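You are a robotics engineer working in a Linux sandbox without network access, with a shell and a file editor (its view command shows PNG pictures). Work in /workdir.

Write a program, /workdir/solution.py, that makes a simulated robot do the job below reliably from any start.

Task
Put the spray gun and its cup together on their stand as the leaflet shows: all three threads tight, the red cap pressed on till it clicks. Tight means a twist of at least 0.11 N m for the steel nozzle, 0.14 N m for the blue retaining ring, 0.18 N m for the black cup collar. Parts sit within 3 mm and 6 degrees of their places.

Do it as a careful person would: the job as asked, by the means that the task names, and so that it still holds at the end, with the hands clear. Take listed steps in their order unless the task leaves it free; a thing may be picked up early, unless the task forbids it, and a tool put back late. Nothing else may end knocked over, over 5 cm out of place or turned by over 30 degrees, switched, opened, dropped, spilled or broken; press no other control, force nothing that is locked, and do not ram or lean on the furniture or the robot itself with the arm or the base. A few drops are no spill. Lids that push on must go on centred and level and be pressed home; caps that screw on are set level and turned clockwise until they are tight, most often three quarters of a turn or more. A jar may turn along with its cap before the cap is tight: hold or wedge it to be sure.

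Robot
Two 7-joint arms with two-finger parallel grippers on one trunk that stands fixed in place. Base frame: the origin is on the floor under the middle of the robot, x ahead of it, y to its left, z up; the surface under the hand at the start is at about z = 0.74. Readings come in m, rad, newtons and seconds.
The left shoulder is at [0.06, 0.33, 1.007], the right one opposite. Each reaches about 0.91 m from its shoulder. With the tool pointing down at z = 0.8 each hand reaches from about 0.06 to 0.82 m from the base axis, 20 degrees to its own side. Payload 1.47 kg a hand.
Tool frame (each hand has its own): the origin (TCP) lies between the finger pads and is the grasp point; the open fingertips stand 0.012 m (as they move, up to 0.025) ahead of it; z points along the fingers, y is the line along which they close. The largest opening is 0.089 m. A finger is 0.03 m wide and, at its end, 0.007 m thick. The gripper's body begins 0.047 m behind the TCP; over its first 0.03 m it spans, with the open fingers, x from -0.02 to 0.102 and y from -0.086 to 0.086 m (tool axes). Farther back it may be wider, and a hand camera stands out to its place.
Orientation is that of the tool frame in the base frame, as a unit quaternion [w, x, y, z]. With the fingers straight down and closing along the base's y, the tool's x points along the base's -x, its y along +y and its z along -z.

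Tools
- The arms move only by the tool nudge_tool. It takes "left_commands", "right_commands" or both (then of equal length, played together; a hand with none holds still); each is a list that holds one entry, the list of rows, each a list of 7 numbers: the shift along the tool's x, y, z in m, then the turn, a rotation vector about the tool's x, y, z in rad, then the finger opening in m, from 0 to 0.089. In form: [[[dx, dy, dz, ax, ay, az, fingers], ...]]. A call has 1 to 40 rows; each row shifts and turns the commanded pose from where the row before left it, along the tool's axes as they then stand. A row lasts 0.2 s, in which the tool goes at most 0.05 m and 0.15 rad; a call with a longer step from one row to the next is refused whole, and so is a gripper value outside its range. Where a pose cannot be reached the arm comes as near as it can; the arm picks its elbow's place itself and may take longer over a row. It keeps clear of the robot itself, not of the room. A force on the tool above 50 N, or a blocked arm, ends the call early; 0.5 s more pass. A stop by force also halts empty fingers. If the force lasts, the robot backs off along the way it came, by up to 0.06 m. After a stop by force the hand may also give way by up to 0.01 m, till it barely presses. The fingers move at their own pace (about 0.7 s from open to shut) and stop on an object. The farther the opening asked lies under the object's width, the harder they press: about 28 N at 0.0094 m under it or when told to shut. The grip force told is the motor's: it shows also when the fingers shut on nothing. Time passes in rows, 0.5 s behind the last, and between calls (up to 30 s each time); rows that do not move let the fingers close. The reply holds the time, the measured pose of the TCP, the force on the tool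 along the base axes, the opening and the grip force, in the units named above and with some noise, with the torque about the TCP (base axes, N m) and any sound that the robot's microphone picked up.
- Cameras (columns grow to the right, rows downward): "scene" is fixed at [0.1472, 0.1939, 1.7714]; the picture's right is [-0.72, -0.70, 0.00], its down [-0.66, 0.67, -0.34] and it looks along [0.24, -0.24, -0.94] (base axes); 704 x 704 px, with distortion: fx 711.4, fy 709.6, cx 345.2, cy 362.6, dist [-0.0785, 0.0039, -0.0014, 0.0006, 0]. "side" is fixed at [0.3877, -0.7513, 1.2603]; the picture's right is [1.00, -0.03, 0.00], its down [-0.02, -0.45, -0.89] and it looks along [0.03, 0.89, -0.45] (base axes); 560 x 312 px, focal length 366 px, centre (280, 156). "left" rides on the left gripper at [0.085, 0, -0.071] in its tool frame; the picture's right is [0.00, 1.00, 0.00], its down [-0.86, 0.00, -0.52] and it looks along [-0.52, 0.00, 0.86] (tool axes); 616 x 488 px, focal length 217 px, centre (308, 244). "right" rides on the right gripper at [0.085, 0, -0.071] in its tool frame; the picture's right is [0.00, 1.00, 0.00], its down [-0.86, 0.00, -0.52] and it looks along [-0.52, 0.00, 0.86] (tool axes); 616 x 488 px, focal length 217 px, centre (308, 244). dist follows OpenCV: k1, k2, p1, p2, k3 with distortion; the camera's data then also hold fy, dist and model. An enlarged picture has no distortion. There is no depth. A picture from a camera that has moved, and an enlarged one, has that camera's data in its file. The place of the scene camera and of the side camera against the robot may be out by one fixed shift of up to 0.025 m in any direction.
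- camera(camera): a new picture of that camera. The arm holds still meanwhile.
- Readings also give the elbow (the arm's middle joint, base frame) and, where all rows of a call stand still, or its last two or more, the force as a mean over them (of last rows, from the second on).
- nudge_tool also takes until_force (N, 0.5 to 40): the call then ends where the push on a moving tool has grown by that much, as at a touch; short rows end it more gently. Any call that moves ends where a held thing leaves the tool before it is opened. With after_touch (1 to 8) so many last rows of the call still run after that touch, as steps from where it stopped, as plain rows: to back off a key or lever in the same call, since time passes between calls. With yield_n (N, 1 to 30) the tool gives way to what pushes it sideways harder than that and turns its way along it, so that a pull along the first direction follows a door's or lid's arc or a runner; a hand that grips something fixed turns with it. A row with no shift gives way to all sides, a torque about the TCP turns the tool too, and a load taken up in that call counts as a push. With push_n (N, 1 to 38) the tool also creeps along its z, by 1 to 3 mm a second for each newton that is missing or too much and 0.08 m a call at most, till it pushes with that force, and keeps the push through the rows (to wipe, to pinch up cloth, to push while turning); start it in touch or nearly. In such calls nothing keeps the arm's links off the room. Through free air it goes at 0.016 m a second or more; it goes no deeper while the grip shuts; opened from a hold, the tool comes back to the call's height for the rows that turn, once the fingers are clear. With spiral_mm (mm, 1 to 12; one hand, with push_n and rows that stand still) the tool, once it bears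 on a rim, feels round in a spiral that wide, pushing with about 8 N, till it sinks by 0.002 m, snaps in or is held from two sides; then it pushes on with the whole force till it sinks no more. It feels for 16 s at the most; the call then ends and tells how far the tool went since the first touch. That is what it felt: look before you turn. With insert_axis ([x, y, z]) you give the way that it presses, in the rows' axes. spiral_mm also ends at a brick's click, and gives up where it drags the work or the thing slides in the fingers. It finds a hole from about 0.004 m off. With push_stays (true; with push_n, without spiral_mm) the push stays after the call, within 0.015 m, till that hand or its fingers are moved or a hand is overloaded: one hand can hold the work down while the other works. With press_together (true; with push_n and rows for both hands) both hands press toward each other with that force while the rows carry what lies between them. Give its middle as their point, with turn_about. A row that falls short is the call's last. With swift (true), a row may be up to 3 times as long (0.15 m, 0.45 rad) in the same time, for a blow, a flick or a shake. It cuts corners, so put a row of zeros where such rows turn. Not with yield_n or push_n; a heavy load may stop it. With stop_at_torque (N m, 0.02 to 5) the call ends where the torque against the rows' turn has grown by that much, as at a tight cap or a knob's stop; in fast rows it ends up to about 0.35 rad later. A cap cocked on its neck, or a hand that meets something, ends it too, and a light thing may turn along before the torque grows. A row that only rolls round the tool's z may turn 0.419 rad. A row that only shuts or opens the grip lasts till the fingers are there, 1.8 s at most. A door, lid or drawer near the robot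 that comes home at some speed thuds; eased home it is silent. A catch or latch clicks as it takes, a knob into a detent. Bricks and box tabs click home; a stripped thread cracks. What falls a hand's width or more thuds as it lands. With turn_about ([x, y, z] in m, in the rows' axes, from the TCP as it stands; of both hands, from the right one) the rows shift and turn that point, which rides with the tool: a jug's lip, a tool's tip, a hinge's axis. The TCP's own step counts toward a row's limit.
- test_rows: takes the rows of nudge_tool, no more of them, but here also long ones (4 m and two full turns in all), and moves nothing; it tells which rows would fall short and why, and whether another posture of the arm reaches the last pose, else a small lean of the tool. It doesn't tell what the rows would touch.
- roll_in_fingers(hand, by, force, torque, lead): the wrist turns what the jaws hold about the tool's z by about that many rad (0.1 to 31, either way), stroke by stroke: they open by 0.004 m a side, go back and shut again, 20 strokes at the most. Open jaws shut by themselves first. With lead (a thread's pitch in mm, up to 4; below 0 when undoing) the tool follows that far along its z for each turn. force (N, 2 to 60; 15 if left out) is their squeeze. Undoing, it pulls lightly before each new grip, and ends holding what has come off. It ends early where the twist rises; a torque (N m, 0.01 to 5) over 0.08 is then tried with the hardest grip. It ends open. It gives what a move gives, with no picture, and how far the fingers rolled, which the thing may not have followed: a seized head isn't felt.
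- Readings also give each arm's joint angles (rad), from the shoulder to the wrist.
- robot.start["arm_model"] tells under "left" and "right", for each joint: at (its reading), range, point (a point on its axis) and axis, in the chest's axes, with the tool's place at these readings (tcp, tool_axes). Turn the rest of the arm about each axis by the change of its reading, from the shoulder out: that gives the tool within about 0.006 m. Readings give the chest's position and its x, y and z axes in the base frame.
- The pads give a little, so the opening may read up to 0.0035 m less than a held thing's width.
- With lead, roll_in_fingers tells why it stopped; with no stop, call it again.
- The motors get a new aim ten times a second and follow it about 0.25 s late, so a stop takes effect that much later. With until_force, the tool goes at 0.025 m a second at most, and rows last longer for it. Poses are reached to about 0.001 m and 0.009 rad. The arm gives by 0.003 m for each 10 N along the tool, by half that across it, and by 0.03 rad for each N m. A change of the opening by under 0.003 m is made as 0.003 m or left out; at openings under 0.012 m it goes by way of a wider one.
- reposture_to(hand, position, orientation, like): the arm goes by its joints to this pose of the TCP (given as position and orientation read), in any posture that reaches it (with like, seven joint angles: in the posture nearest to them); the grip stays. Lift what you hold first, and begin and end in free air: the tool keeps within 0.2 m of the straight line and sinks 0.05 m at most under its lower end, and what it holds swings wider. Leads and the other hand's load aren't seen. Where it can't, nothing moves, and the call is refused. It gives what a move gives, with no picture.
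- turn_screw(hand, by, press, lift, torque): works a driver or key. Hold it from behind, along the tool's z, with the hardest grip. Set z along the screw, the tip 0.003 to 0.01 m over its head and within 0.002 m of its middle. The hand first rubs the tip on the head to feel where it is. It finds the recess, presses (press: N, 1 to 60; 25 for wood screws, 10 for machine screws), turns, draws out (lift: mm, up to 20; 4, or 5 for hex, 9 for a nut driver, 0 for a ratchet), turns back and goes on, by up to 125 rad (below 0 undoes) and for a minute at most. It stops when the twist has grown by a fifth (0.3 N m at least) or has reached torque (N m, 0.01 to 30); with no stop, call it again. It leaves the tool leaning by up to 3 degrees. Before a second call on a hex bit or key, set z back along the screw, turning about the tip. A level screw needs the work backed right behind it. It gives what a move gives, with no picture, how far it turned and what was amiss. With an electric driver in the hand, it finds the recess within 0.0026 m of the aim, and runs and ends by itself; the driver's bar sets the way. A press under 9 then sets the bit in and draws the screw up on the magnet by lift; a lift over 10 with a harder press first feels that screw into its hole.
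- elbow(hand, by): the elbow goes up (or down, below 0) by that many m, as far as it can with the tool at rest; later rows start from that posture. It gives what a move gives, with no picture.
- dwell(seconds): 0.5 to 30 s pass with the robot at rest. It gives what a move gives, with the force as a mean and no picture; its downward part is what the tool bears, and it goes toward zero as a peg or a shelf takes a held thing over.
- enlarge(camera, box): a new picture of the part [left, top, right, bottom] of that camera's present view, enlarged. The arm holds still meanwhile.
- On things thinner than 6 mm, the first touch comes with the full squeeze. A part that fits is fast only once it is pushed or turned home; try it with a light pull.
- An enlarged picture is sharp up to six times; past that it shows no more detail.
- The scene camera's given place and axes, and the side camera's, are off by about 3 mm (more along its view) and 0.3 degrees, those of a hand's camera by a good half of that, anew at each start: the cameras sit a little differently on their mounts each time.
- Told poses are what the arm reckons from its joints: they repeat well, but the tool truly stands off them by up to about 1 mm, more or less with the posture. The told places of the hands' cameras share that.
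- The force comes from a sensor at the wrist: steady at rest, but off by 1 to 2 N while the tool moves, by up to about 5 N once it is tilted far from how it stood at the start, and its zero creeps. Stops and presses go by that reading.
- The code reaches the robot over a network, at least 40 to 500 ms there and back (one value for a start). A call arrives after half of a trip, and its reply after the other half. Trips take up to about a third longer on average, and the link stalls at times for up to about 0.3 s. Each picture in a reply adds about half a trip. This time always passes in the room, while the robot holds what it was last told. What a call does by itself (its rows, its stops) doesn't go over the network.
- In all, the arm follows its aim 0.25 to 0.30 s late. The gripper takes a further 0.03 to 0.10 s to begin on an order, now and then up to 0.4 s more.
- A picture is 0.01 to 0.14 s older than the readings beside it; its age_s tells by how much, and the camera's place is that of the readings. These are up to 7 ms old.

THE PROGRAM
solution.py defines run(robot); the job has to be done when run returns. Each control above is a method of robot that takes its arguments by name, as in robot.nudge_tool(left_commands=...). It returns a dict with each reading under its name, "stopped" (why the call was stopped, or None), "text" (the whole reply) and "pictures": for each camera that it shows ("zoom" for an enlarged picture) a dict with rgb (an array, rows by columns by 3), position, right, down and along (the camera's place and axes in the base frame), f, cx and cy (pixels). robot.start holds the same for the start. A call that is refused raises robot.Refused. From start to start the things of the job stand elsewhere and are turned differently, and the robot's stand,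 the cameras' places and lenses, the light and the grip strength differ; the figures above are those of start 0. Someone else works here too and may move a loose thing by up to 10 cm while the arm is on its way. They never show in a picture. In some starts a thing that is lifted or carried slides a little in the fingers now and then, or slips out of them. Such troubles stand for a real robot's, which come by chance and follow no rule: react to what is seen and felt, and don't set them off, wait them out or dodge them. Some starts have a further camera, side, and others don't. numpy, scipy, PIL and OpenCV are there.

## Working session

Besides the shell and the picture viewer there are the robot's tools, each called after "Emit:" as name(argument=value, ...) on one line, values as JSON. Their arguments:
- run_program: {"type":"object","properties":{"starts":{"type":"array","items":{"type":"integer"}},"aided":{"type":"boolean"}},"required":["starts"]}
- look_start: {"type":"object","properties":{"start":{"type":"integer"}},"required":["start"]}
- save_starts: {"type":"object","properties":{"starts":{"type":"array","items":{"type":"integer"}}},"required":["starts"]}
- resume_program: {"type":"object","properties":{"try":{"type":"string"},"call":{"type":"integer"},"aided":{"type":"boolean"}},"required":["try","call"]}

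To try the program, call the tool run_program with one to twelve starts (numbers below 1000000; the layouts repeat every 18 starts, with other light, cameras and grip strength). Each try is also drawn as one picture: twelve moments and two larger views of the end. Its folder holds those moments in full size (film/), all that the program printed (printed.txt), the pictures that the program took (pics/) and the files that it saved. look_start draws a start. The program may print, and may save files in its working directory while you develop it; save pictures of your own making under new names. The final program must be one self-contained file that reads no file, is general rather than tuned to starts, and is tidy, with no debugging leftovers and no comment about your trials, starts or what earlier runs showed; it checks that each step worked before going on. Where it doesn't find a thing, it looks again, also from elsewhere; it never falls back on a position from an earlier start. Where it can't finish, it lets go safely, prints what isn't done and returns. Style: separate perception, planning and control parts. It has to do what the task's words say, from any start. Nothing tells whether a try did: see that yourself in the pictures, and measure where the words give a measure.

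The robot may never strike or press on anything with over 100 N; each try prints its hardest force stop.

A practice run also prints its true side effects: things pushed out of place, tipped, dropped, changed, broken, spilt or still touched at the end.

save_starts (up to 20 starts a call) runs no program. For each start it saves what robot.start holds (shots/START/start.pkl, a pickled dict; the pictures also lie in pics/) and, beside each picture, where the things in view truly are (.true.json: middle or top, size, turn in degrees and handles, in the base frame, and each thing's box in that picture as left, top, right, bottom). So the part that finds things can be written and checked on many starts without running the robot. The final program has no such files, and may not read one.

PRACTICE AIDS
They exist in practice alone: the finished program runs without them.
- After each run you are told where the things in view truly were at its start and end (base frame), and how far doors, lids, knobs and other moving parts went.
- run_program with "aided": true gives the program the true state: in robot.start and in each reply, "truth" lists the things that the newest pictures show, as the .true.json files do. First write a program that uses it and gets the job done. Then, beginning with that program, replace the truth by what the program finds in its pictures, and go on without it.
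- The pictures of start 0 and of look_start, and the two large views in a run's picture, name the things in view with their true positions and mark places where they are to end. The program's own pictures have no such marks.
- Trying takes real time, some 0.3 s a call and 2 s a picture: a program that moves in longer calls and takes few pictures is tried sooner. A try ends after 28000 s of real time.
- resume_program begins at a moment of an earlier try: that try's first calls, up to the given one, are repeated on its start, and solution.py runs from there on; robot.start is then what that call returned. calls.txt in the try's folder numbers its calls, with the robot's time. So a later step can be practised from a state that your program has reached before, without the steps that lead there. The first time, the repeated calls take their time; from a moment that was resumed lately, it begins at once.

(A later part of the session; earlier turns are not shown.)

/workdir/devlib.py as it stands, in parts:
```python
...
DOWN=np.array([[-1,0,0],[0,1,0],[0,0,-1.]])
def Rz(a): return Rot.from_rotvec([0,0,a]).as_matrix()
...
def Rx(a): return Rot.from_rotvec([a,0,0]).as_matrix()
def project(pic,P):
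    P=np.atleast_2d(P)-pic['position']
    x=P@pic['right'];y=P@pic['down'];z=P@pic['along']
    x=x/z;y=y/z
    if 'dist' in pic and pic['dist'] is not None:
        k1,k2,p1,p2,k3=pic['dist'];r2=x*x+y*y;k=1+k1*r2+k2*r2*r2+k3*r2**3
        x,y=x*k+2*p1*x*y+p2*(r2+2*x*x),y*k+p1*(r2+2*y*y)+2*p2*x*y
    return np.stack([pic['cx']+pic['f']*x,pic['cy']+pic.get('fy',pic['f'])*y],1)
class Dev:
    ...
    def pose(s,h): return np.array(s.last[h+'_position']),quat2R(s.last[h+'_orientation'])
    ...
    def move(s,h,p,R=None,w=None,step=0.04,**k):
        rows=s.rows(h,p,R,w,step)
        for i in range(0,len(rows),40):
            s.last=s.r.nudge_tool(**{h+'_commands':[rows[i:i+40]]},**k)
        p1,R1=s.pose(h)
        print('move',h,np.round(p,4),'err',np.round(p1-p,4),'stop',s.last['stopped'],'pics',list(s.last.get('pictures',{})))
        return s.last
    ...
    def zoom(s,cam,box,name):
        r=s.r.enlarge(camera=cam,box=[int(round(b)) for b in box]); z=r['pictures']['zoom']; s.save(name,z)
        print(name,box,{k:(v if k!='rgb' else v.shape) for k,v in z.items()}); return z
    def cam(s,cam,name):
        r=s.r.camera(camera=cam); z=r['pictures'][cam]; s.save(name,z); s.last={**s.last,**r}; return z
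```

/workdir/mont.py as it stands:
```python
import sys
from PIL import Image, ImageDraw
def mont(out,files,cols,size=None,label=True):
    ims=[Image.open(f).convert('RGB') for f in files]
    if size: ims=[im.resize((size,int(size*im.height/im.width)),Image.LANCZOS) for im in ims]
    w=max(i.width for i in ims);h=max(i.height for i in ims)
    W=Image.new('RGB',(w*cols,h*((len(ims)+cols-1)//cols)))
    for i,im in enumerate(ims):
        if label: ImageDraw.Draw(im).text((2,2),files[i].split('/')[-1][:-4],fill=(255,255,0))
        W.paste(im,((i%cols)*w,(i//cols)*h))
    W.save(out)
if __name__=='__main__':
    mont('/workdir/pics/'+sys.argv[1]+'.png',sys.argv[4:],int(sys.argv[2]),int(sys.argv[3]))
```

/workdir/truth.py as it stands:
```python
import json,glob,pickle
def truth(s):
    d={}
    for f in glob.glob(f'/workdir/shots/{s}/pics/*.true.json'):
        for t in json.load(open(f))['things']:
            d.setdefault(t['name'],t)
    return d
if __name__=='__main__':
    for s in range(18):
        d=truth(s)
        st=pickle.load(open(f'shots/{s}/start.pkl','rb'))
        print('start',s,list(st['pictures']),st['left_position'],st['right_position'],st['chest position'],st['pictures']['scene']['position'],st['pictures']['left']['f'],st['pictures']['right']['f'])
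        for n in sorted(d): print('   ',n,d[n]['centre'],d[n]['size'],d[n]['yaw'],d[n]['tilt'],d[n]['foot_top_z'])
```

View /workdir/pics/a.png

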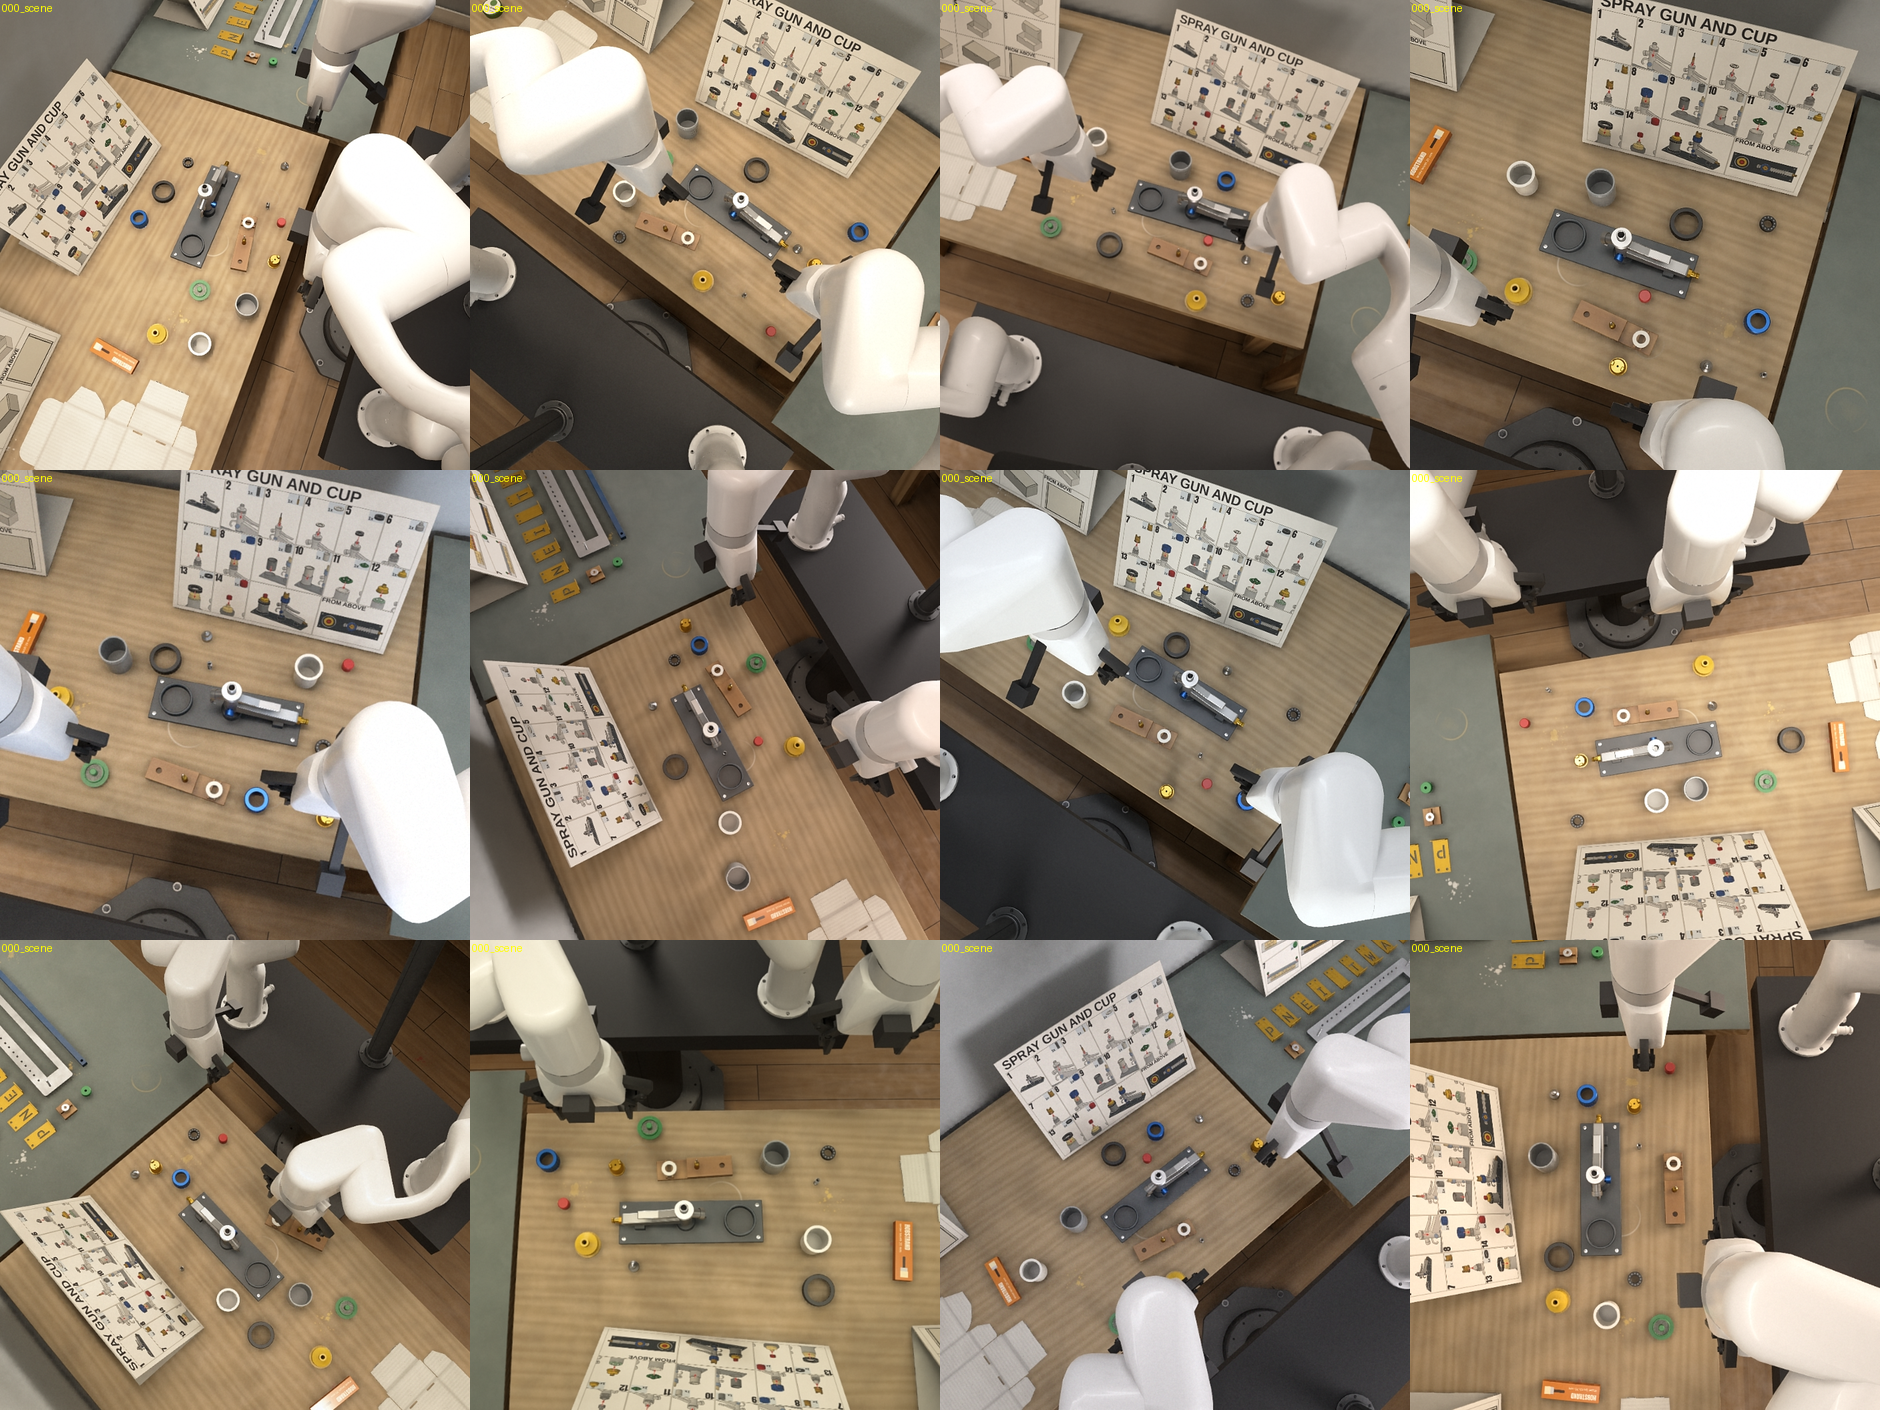

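```bash
cd /workdir; python3 -c "
from truth import truth
for k,v in truth(11).items():
    if v['foot_top_z'][0]>0.741: print(v)"
cat > ex1.py <<'E'
def tip(w): return 0.012+np.sqrt(0.055**2-(w/2-0.0089)**2)-0.04204
def zoom_at(d,cam,ref,P,half,name):
    uv=project(ref,P)[0]; dist=(np.array(P)-ref['position'])@ref['along']; h=max(ref['f']*half/dist,30)
    return d.zoom(cam,[uv[0]-h,uv[1]-h,uv[0]+h,uv[1]+h],name)
def run(robot):
    d=Dev(robot)
    T={t['name']:t for t in robot.start['truth']}
    plan={'right':[('black baffle ring',.03,.002),('blue retaining ring',.043,.012),('brass air cap',.028,.014),('steel nozzle',.021,.004),('white gasket',.03,-.001),('paint needle',.008,.02)],
          'left':[('needle spring',.009,.014),('green strainer',.012,.012),('black cup collar',.06,.006),('grey outer cup',.052,.04),('white cup liner',.048,.04),('yellow cup lid',.016,.026)]}
    for h,sg in(('right',-1),('left',1)):
        v='left' if h=='right' else 'right'
        Rv=np.array([[0,0,1.],[sg,0,0],[0,sg,0]]).T
        d.move(h,[0.42,0.25*sg,1.1],DOWN,0.06)
        d.move(v,[0.42,-0.25*sg,1.1],DOWN)
        d.move(v,[0.42,-0.25*sg,1.1],DOWN@Rz(np.pi/2*sg))
        d.move(v,[0.45,-0.16*sg,1.02],Rv)
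        ref=d.cam(v,'ref_'+v)
        show=np.array([0.45,-0.09*sg,1.125])
        Rs=DOWN@Rz(-np.pi/2*sg)
        if h=='right':
            for w in (0.089,0.06,0.03,0.0):
                d.move(h,[0.45,-0.03,1.08],Rs,w); robot.dwell(seconds=1); d.cam(v,'hand_a%d'%(w*1000))
            d.move(h,[0.45,-0.03,1.08],DOWN,0.089); d.cam(v,'hand_b')
            d.move(h,[0.45,-0.03,1.0],DOWN,0.089); d.cam(v,'hand_c')
            d.move(h,[0.45,-0.03,1.0],Rs,0.089); d.cam(v,'hand_d')
        for name,w,above in plan[h]:
            t=T[name];c=np.array(t['centre']);short=name.split()[-1]+name[:2]
            z=t['foot_top_z'][0]+above+tip(w)
            R=DOWN
            if name=='white gasket': R=Rz(np.radians(t['yaw']+90))@DOWN
            d.move(h,[c[0],c[1],1.0],R,min(w+0.02,0.089))
            d.move(h,[c[0],c[1],z+0.03],R)
            d.move(h,[c[0],c[1],z],R,until_force=6)
            r=d.move(h,[c[0],c[1],z],R,max(0,w-0.005) if w>0.012 else 0.0)
            r=robot.dwell(seconds=1);print(name,'width',r[h+'_gripper_width'],r[h+'_finger_force'])
            d.move(h,[c[0],c[1],1.0],R)
            own=d.cam(h,'own_'+short)
            off=c[2]-z
            p=show-np.array([0,0,0.02+off])
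            d.move(h,p,Rs)
            hs=max(t['size'])*0.7+0.005
            zoom_at(d,v,ref,p+[0,0,off],hs,'side_'+short)
            d.move(h,p+[0,0,0.11],Rs)
            Rt=Rx(-0.9*sg)@Rs
            d.move(h,p+[0,0.02*sg,0.04],Rt)
            zoom_at(d,v,ref,p+[0,0.02*sg,0.04]-Rt[:,2]*off,hs,'under_'+short)
            d.move(h,p+[0,0.02*sg,0.0],Rs)
            d.move(h,[c[0],c[1],1.0],R)
            d.move(h,[c[0],c[1],z+0.03],R)
            d.move(h,[c[0],c[1],z],R,until_force=6)
            d.move(h,d.pose(h)[0],R,min(w+0.02,0.089));robot.dwell(seconds=0.5)
            d.move(h,[c[0],c[1],1.0],R)
        d.move(v,[0.42,-0.25*sg,1.1],DOWN@Rz(np.pi/2*sg))
        d.move(v,[0.42,-0.25*sg,1.1],DOWN)
E
sed -i "s/^        print(name,box.*/        return z/" devlib.py
cat devlib.py ex1.py > solution.py
```

```text
{'name': 'needle spring', 'centre': [0.557, 0.106, 0.76], 'size': [0.009, 0.009, 0.024], 'yaw': 121.0, 'tilt': 0, 'foot_top_z': [0.748, 0.772], 'box': [271, 218, 275, 229]}
{'name': 'paint needle', 'centre': [0.472, -0.03, 0.775], 'size': [0.009, 0.009, 0.059], 'yaw': -85.0, 'tilt': 0, 'foot_top_z': [0.746, 0.805], 'box': [324, 185, 328, 205]}
{'name': 'white gasket', 'centre': [0.477, -0.084, 0.757], 'size': [0.03, 0.03, 0.003], 'yaw': -85.0, 'tilt': 0, 'foot_top_z': [0.756, 0.759], 'box': [323, 190, 335, 196]}
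```

Emit:
run_program(starts=[5], aided=true)

```text
start 5: the program crashed; ended at 49 s after 35 calls; force stops 0; side effects: sg baffle is still touched; picture: runs/003_start5/film.png
truly, at the start (base frame, m): needle spring middle [0.391, 0.145, 0.752], turned -83.0 degrees; paint needle middle [0.368, 0.017, 0.775], turned -105.0 degrees; white gasket middle [0.354, -0.036, 0.757], turned -105.0 degrees; black baffle ring middle [0.345, -0.216, 0.744], turned 71.0 degrees; brass air cap middle [0.412, -0.196, 0.758], turned 150.0 degrees; grey outer cup middle [0.567, 0.208, 0.772], turned -11.0 degrees; white cup liner middle [0.46, 0.23, 0.769], turned -64.0 degrees; green strainer middle [0.307, 0.156, 0.751], turned -21.0 degrees; yellow cup lid middle [0.453, 0.338, 0.758], turned 158.0 degrees; steel nozzle middle [0.54, -0.256, 0.752], turned 48.0 degrees; blue retaining ring middle [0.6, -0.208, 0.753], turned 115.0 degrees; black cup collar middle [0.593, 0.313, 0.748], turned -161.0 degrees; red spout cap middle [0.647, -0.102, 0.748], turned 42.0 degrees; parts block middle [0.367, 0.012, 0.748], turned -105.0 degrees
truly, at the end (base frame, m): needle spring middle [0.391, 0.145, 0.752], turned -83.0 degrees; paint needle middle [0.368, 0.017, 0.775], turned -105.0 degrees; white gasket middle [0.354, -0.036, 0.757], turned -105.0 degrees; black baffle ring middle [0.451, 0.089, 1.154], turned -12.0 degrees; brass air cap middle [0.412, -0.196, 0.758], turned 150.0 degrees; grey outer cup middle [0.567, 0.208, 0.772], turned -11.0 degrees; white cup liner middle [0.46, 0.23, 0.769], turned -64.0 degrees; green strainer middle [0.307, 0.156, 0.751], turned -21.0 degrees; yellow cup lid middle [0.453, 0.338, 0.758], turned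 158.0 degrees; steel nozzle middle [0.54, -0.256, 0.752], turned 48.0 degrees; blue retaining ring middle [0.6, -0.208, 0.753], turned 115.0 degrees; black cup collar middle [0.593, 0.313, 0.748], turned -161.0 degrees; red spout cap middle [0.647, -0.102, 0.748], turned 42.0 degrees; parts block middle [0.367, 0.012, 0.748], turned -105.0 degrees; orange brush box middle [0.585, 0.425, 0.748], turned -6.0 degrees; white mailer right inner wall middle [0.437, 0.469, 0.741], turned to 0.0 degrees (shut 90.0, open 0.0)
truly, parts that move: white mailer right inner wall turns from 90 (shut) to 0 (open) degrees: 0 at the start, 0 to 0 on the way, 0 at the end
25  1.1 ] err [-0.0005 -0.0001 -0.0002] stop None pics []
move left [0.42 0.25 1.1 ] err [ 0.0001 -0.0001 -0.0003] stop None pics []
move left [0.42 0.25 1.1 ] err [ 0.0006 -0.0008  0.0004] stop None pics []
move left [0.45 0.16 1.02] err [-0.001   0.0003 -0.0006] stop None pics []
move right [ 0.45 -0.03  1.08] err [0.0008 0.0001 0.0008] stop None pics []
move right [ 0.45 -0.03  1.08] err [-0.0002 -0.0003 -0.0005] stop None pics []
move right [ 0.45 -0.03  1.08] err [0.0008 0.0004 0.0005] stop None pics []
move right [ 0.45 -0.03  1.08] err [-0.0001  0.0001 -0.0004] stop None pics []
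move right [ 0.45 -0.03  1.08] err [-0.0004 -0.0005  0.0004] stop None pics []
move right [ 0.45 -0.03  1.  ] err [-0.0003  0.0005 -0.0002] stop None pics []
move right [ 0.45 -0.03  1.  ] err [-0.0006  0.0005 -0.0009] stop None pics []
move right [ 0.345 -0.216  1.   ] err [ 0.0002  0.0004 -0.0002] stop None pics []
move right [ 0.345  -0.216   0.7966] err [-0.001  -0.0013 -0.0001] stop None pics []
move right [ 0.345  -0.216   0.7666] err [0.0005 0.0001 0.0003] stop None pics []
move right [ 0.345  -0.216   0.7666] err [-0.0003  0.0006  0.0003] stop None pics []
black baffle ring width 0.0291 16.6
move right [ 0.345 -0.216  1.   ] err [-0.0001 -0.0008  0.    ] stop None pics []
move right [0.45   0.09   1.1276] err [ 0.0024  0.0002 -0.0002] stop None pics []
move right [0.45   0.09   1.2376] err [-0.0002 -0.0006 -0.0614] stop None pics []
move right [0.45   0.07   1.1676] err [0.0005 0.0005 0.0002] stop None pics []
Traceback (most recent call last):
  File "solution.py", line 89, in run
    zoom_at(d,v,ref,p+[0,0.02*sg,0.04]-Rt[:,2]*off,hs,'under_'+short)
    ~~~~~~~^^^^^^^^^^^^^^^^^^^^^^^^^^^^^^^^^^^^^^^^^^^^^^^^^^^^^^^^^^
  File "solution.py", line 47, in zoom_at
    return d.zoom(cam,[uv[0]-h,uv[1]-h,uv[0]+h,uv[1]+h],name)
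           ~~~~~~^^^^^^^^^^^^^^^^^^^^^^^^^^^^^^^^^^^^^^^^^^^^
  File "solution.py", line 40, in zoom
    r=s.r.enlarge(camera=cam,box=[int(round(b)) for b in box]); z=r['pictures']['zoom']; s.save(name,z)
Refused: -74 is not a number from 0 to 488
```

```bash
cd /workdir; R=runs/003_start5; python3 mont.py a 3 616 $R/hand_a89.png $R/hand_a30.png $R/hand_b.png $R/hand_c.png $R/own_ringbl.png $R/side_ringbl.png
python3 - <<'E'
s=open('ex1.py').read()
s=s.replace("show=np.array([0.45,-0.09*sg,1.125])","show=np.array([0.45,-0.03*sg,1.125])")
s=s.replace("            d.move(h,p+[0,0,0.11],Rs)\n","")
s=s.replace("if h=='right':\n","if False:\n")
open('ex1.py','w').write(s)
E
cat devlib.py ex1.py > solution.py
```

```text
(no output)
```

View /workdir/pics/a.png

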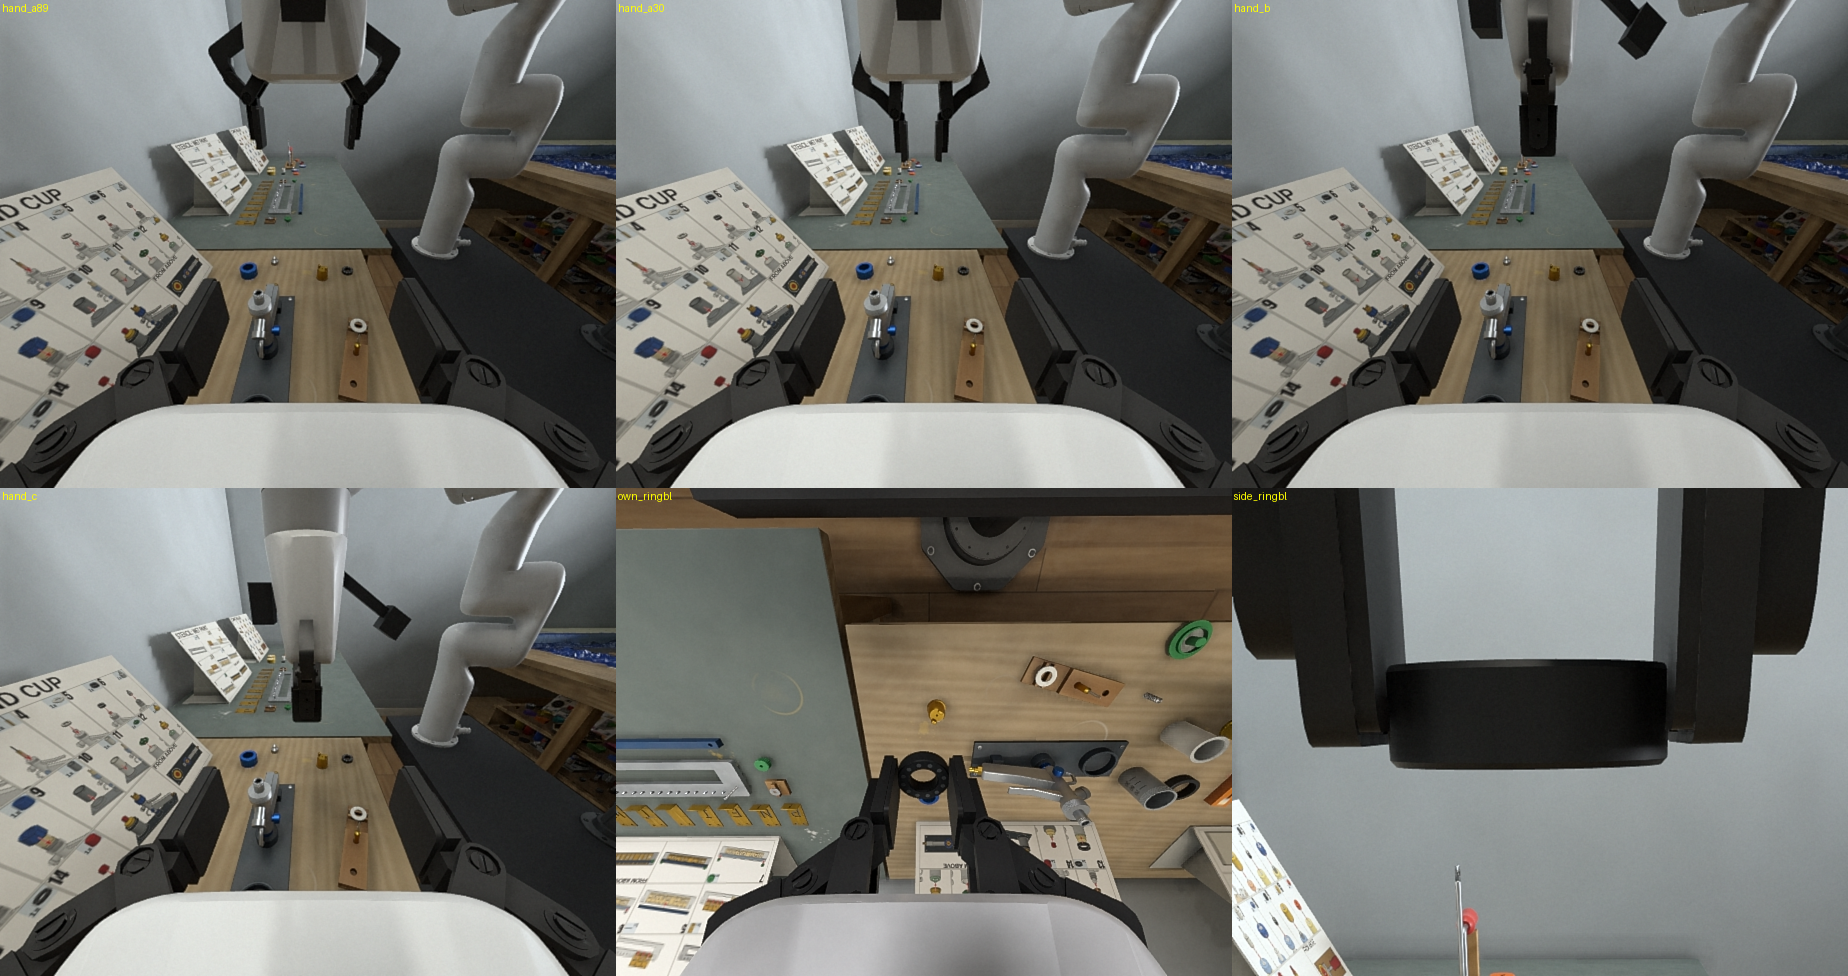

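Emit:
run_program(starts=[5], aided=true)

```text
start 5: the program crashed; ended at 25 s after 16 calls; force stops 0; side effects: sg baffle is still touched; picture: runs/004_start5/film.png
truly, at the start (base frame, m): needle spring middle [0.391, 0.145, 0.752], turned -83.0 degrees; paint needle middle [0.368, 0.017, 0.775], turned -105.0 degrees; white gasket middle [0.354, -0.036, 0.757], turned -105.0 degrees; black baffle ring middle [0.345, -0.216, 0.744], turned 71.0 degrees; brass air cap middle [0.412, -0.196, 0.758], turned 150.0 degrees; grey outer cup middle [0.567, 0.208, 0.772], turned -11.0 degrees; white cup liner middle [0.46, 0.23, 0.769], turned -64.0 degrees; green strainer middle [0.307, 0.156, 0.751], turned -21.0 degrees; yellow cup lid middle [0.453, 0.338, 0.758], turned 158.0 degrees; steel nozzle middle [0.54, -0.256, 0.752], turned 48.0 degrees; blue retaining ring middle [0.6, -0.208, 0.753], turned 115.0 degrees; black cup collar middle [0.593, 0.313, 0.748], turned -161.0 degrees; red spout cap middle [0.647, -0.102, 0.748], turned 42.0 degrees; parts block middle [0.367, 0.012, 0.748], turned -105.0 degrees
truly, at the end (base frame, m): needle spring middle [0.391, 0.145, 0.752], turned -83.0 degrees; paint needle middle [0.368, 0.017, 0.775], turned -105.0 degrees; white gasket middle [0.354, -0.036, 0.757], turned -105.0 degrees; black baffle ring middle [0.45, 0.027, 1.155], turned -12.0 degrees; brass air cap middle [0.412, -0.196, 0.758], turned 150.0 degrees; grey outer cup middle [0.567, 0.208, 0.772], turned -11.0 degrees; white cup liner middle [0.46, 0.23, 0.769], turned -64.0 degrees; green strainer middle [0.307, 0.156, 0.751], turned -21.0 degrees; yellow cup lid middle [0.453, 0.338, 0.758], turned 158.0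 degrees; steel nozzle middle [0.54, -0.256, 0.752], turned 48.0 degrees; blue retaining ring middle [0.6, -0.208, 0.753], turned 115.0 degrees; black cup collar middle [0.593, 0.313, 0.748], turned -161.0 degrees; red spout cap middle [0.647, -0.102, 0.748], turned 42.0 degrees; parts block middle [0.367, 0.012, 0.748], turned -105.0 degrees; orange brush box middle [0.585, 0.425, 0.748], turned -6.0 degrees; white mailer right inner wall middle [0.437, 0.469, 0.741], turned to 0.0 degrees (shut 90.0, open 0.0)
truly, parts that move: white mailer right inner wall turns from 90 (shut) to 0 (open) degrees: 0 at the start, 0 to 0 on the way, 0 at the end
move right [ 0.42 -0.25  1.1 ] err [-0.0005 -0.0001 -0.0002] stop None pics []
move left [0.42 0.25 1.1 ] err [ 0.0001 -0.0001 -0.0003] stop None pics []
move left [0.42 0.25 1.1 ] err [ 0.0006 -0.0008  0.0004] stop None pics []
move left [0.45 0.16 1.02] err [-0.001   0.0003 -0.0006] stop None pics []
move right [ 0.345 -0.216  1.   ] err [ 0.0001  0.0001 -0.0001] stop None pics []
move right [ 0.345  -0.216   0.7966] err [-0.0002  0.0007  0.0009] stop None pics []
move right [ 0.345  -0.216   0.7666] err [ 0.0004 -0.0005 -0.0001] stop None pics []
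move right [ 0.345  -0.216   0.7666] err [-0.0001 -0.0001 -0.0002] stop None pics []
black baffle ring width 0.0291 17.1
move right [ 0.345 -0.216  1.   ] err [-0.0005  0.0016 -0.0007] stop None pics []
move right [0.45   0.03   1.1276] err [ 0.0005  0.0006 -0.0004] stop None pics []
move right [0.45   0.01   1.1676] err [-0.0009 -0.0004  0.0004] stop None pics []
Traceback (most recent call last):
  File "solution.py", line 88, in run
    zoom_at(d,v,ref,p+[0,0.02*sg,0.04]-Rt[:,2]*off,hs,'under_'+short)
    ~~~~~~~^^^^^^^^^^^^^^^^^^^^^^^^^^^^^^^^^^^^^^^^^^^^^^^^^^^^^^^^^^
  File "solution.py", line 47, in zoom_at
    return d.zoom(cam,[uv[0]-h,uv[1]-h,uv[0]+h,uv[1]+h],name)
           ~~~~~~^^^^^^^^^^^^^^^^^^^^^^^^^^^^^^^^^^^^^^^^^^^^
  File "solution.py", line 40, in zoom
    r=s.r.enlarge(camera=cam,box=[int(round(b)) for b in box]); z=r['pictures']['zoom']; s.save(name,z)
Refused: -9 is not a number from 0 to 488
```

```bash
cd /workdir; sed -i 's/0.02\*sg,0.04\]/0.02*sg,-0.04]/g' ex1.py
python3 - <<'E'
s=open('devlib.py').read()
s=s.replace("r=s.r.enlarge(camera=cam,box=[int(round(b)) for b in box])","H,W=s.r.start['pictures'][cam]['rgb'].shape[:2]; box=np.clip(box,0,[W,H,W,H]); r=s.r.enlarge(camera=cam,box=[int(round(b)) for b in box])")
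s=s.replace("        print('move',h,np.round(p,4)","        if s.last['stopped'] or np.linalg.norm(p1-p)>0.003: print('move',h,np.round(p,4)")
open('devlib.py','w').write(s)
E
cat devlib.py ex1.py > solution.py
```

```text
(no output)
```

Emit:
run_program(starts=[5], aided=true)

```text
start 5: the program ran to its end; ended at 382 s after 230 calls; force stops 0; side effects: none; picture: runs/005_start5/film.png
truly, at the start (base frame, m): needle spring middle [0.391, 0.145, 0.752], turned -83.0 degrees; paint needle middle [0.368, 0.017, 0.775], turned -105.0 degrees; white gasket middle [0.354, -0.036, 0.757], turned -105.0 degrees; black baffle ring middle [0.345, -0.216, 0.744], turned 71.0 degrees; brass air cap middle [0.412, -0.196, 0.758], turned 150.0 degrees; grey outer cup middle [0.567, 0.208, 0.772], turned -11.0 degrees; white cup liner middle [0.46, 0.23, 0.769], turned -64.0 degrees; green strainer middle [0.307, 0.156, 0.751], turned -21.0 degrees; yellow cup lid middle [0.453, 0.338, 0.758], turned 158.0 degrees; steel nozzle middle [0.54, -0.256, 0.752], turned 48.0 degrees; blue retaining ring middle [0.6, -0.208, 0.753], turned 115.0 degrees; black cup collar middle [0.593, 0.313, 0.748], turned -161.0 degrees; red spout cap middle [0.647, -0.102, 0.748], turned 42.0 degrees; parts block middle [0.367, 0.012, 0.748], turned -105.0 degrees
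truly, at the end (base frame, m): needle spring middle [0.39, 0.145, 0.752], turned -82.0 degrees; paint needle middle [0.368, 0.017, 0.775], turned -105.0 degrees; white gasket middle [0.353, -0.036, 0.757], turned -105.0 degrees; black baffle ring middle [0.344, -0.215, 0.744], turned 72.0 degrees; brass air cap middle [0.412, -0.197, 0.758], turned 149.0 degrees; grey outer cup middle [0.567, 0.209, 0.772], turned -11.0 degrees; white cup liner middle [0.461, 0.23, 0.769], turned -63.0 degrees; green strainer middle [0.308, 0.155, 0.751], turned -19.0 degrees; yellow cup lid middle [0.454, 0.338, 0.758], turned 158.0 degrees; steel nozzle middle [0.539, -0.257, 0.752], turned 48.0 degrees; blue retaining ring middle [0.6, -0.208, 0.753], turned 115.0 degrees; black cup collar middle [0.593, 0.314, 0.748], turned -161.0 degrees; red spout cap middle [0.647, -0.102, 0.748], turned 42.0 degrees; white mailer right inner wall middle [0.437, 0.469, 0.741], turned to 0.0 degrees (shut 90.0, open 0.0); orange brush box middle [0.585, 0.425, 0.748], turned -6.0 degrees; white mailer right wall top middle [0.437, 0.498, 0.741], turned to 0.0 degrees (shut 90.0, open 0.0)
truly, parts that move: white mailer right inner wall turns from 90 (shut) to 0 (open) degrees: 0 at the start, 0 to 0 on the way, 0 at the end; white mailer right wall top turns from 90 (shut) to 0 (open) degrees: 0 at the start, 0 to 0 on the way, 0 at the end; white mailer right lid wing turns from 90 (shut) to 0 (open) degrees: 0 at the start, 0 to 0 on the way, 0 at the end
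black baffle ring width 0.0291 17.1
blue retaining ring width 0.0429 16.7
move right [ 0.6    -0.208   0.7755] err [0.0002 0.0005 0.0009] stop stopped in row 1 (right hand): the force on the tool changed by as much as was asked; the commanded pose now lies on the row's line, as far along as the tool got pics []
brass air cap width 0.0269 16.8
steel nozzle width 0.0208 16.9
white gasket width 0.0301 16.5
move right [ 0.354  -0.036   0.7796] err [-0.0001 -0.0005 -0.0003] stop stopped in row 1 (right hand): the force on the tool changed by as much as was asked; the commanded pose now lies on the row's line, as far along as the tool got pics []
paint needle width 0.0093 28.1
needle spring width 0.0093 27.6
move left [0.391  0.145  0.7788] err [ 0.0002 -0.0001  0.0002] stop stopped in row 1 (left hand): the force on the tool changed by as much as was asked; the commanded pose now lies on the row's line, as far along as the tool got pics []
green strainer width 0.0122 27.5
move left [0.307 0.156 1.   ] err [-0.0016 -0.0003 -0.003 ] stop None pics []
move left [0.307  0.156  0.7769] err [ 0.0003 -0.0003  0.0017] stop stopped in row 1 (left hand): the force on the tool changed by as much as was asked; the commanded pose now lies on the row's line, as far along as the tool got pics []
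black cup collar width 0.0602 16.2
grey outer cup width 0.0512 16.8
white cup liner width 0.0474 11.1
yellow cup lid width 0.0147 11.1
move left [ 0.45  -0.01   1.138] err [ 0.0025  0.0019 -0.0012] stop None pics []
```

```bash
cd /workdir; cat > rect.py <<'E'
import pickle,numpy as np,cv2
from devlib import project
def rect(pic,C,ex,ez,half,n=470,step=5):
    t=(np.arange(n)-(n-1)/2)*2*half/n
    P=C+t[None,:,None]*np.array(ex)-t[:,None,None]*np.array(ez)
    uv=project(pic,P.reshape(-1,3)).reshape(n,n,2).astype('f')-0.5
    im=cv2.remap(np.ascontiguousarray(pic['rgb'][:,:,::-1]),uv[...,0],uv[...,1],cv2.INTER_CUBIC)
    im=(255*(im/255.)**0.7).astype('uint8')
    o=im.copy()
    for k in range(-int(half*1000)//step*step,int(half*1000)+1,step):
        q=int(round((n-1)/2+k/1000*n/2/half))
        cv2.line(o,(q,0),(q,n),(0,0,255) if k==0 else (0,255,255),1);cv2.line(o,(0,q),(n,q),(0,0,255) if k==0 else (0,255,255),1)
        if k%10==0:
            cv2.putText(im,str(k),(q+1,10),0,0.35,(0,0,255));cv2.putText(im,str(-k),(0,q-1),0,0.35,(0,0,255))
            cv2.putText(o,str(k),(q+1,10),0,0.35,(0,0,255));cv2.putText(o,str(-k),(0,q-1),0,0.35,(0,0,255))
    return cv2.addWeighted(im,0.75,o,0.25,0)
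def grid(ims,cols,out):
    h=max(i.shape[0] for i in ims);w=max(i.shape[1] for i in ims)
    W=np.zeros((h*((len(ims)+cols-1)//cols),w*cols,3),'uint8')
    for i,im in enumerate(ims): W[(i//cols)*h:(i//cols)*h+im.shape[0],(i%cols)*w:(i%cols)*w+im.shape[1]]=im
    cv2.imwrite(out,W)
E
python3 - <<'E'
from rect import *
R='runs/005_start5/'
L=[('ringbl',.043,-1),('capbr',.037,-1),('nozzlest',.024,-1),('gasketwh',.03,-1),('needlepa',.059,-1),('springne',.024,1),('strainergr',.051,1),('collarbl',.06,1),('cupgr',.064,1),('linerwh',.058,1),('lidye',.051,1)]
ims=[];us=[]
for n,s,sg in L:
    p=pickle.load(open(R+'side_'+n+'.pkl','rb'))
    ims.append(rect(p,np.array([0.45,-0.03*sg,1.105]),[sg,0,0],[0,0,1],s*0.65+0.003))
    u=pickle.load(open(R+'under_'+n+'.pkl','rb'))
    us.append(cv2.resize((255*(u['rgb'][:,:,::-1]/255.)**0.6).astype('uint8'),(400,400),interpolation=cv2.INTER_AREA))
grid(ims,4,'pics/a.png');grid(us,4,'pics/b.png')
E
```

```text
(no output)
```

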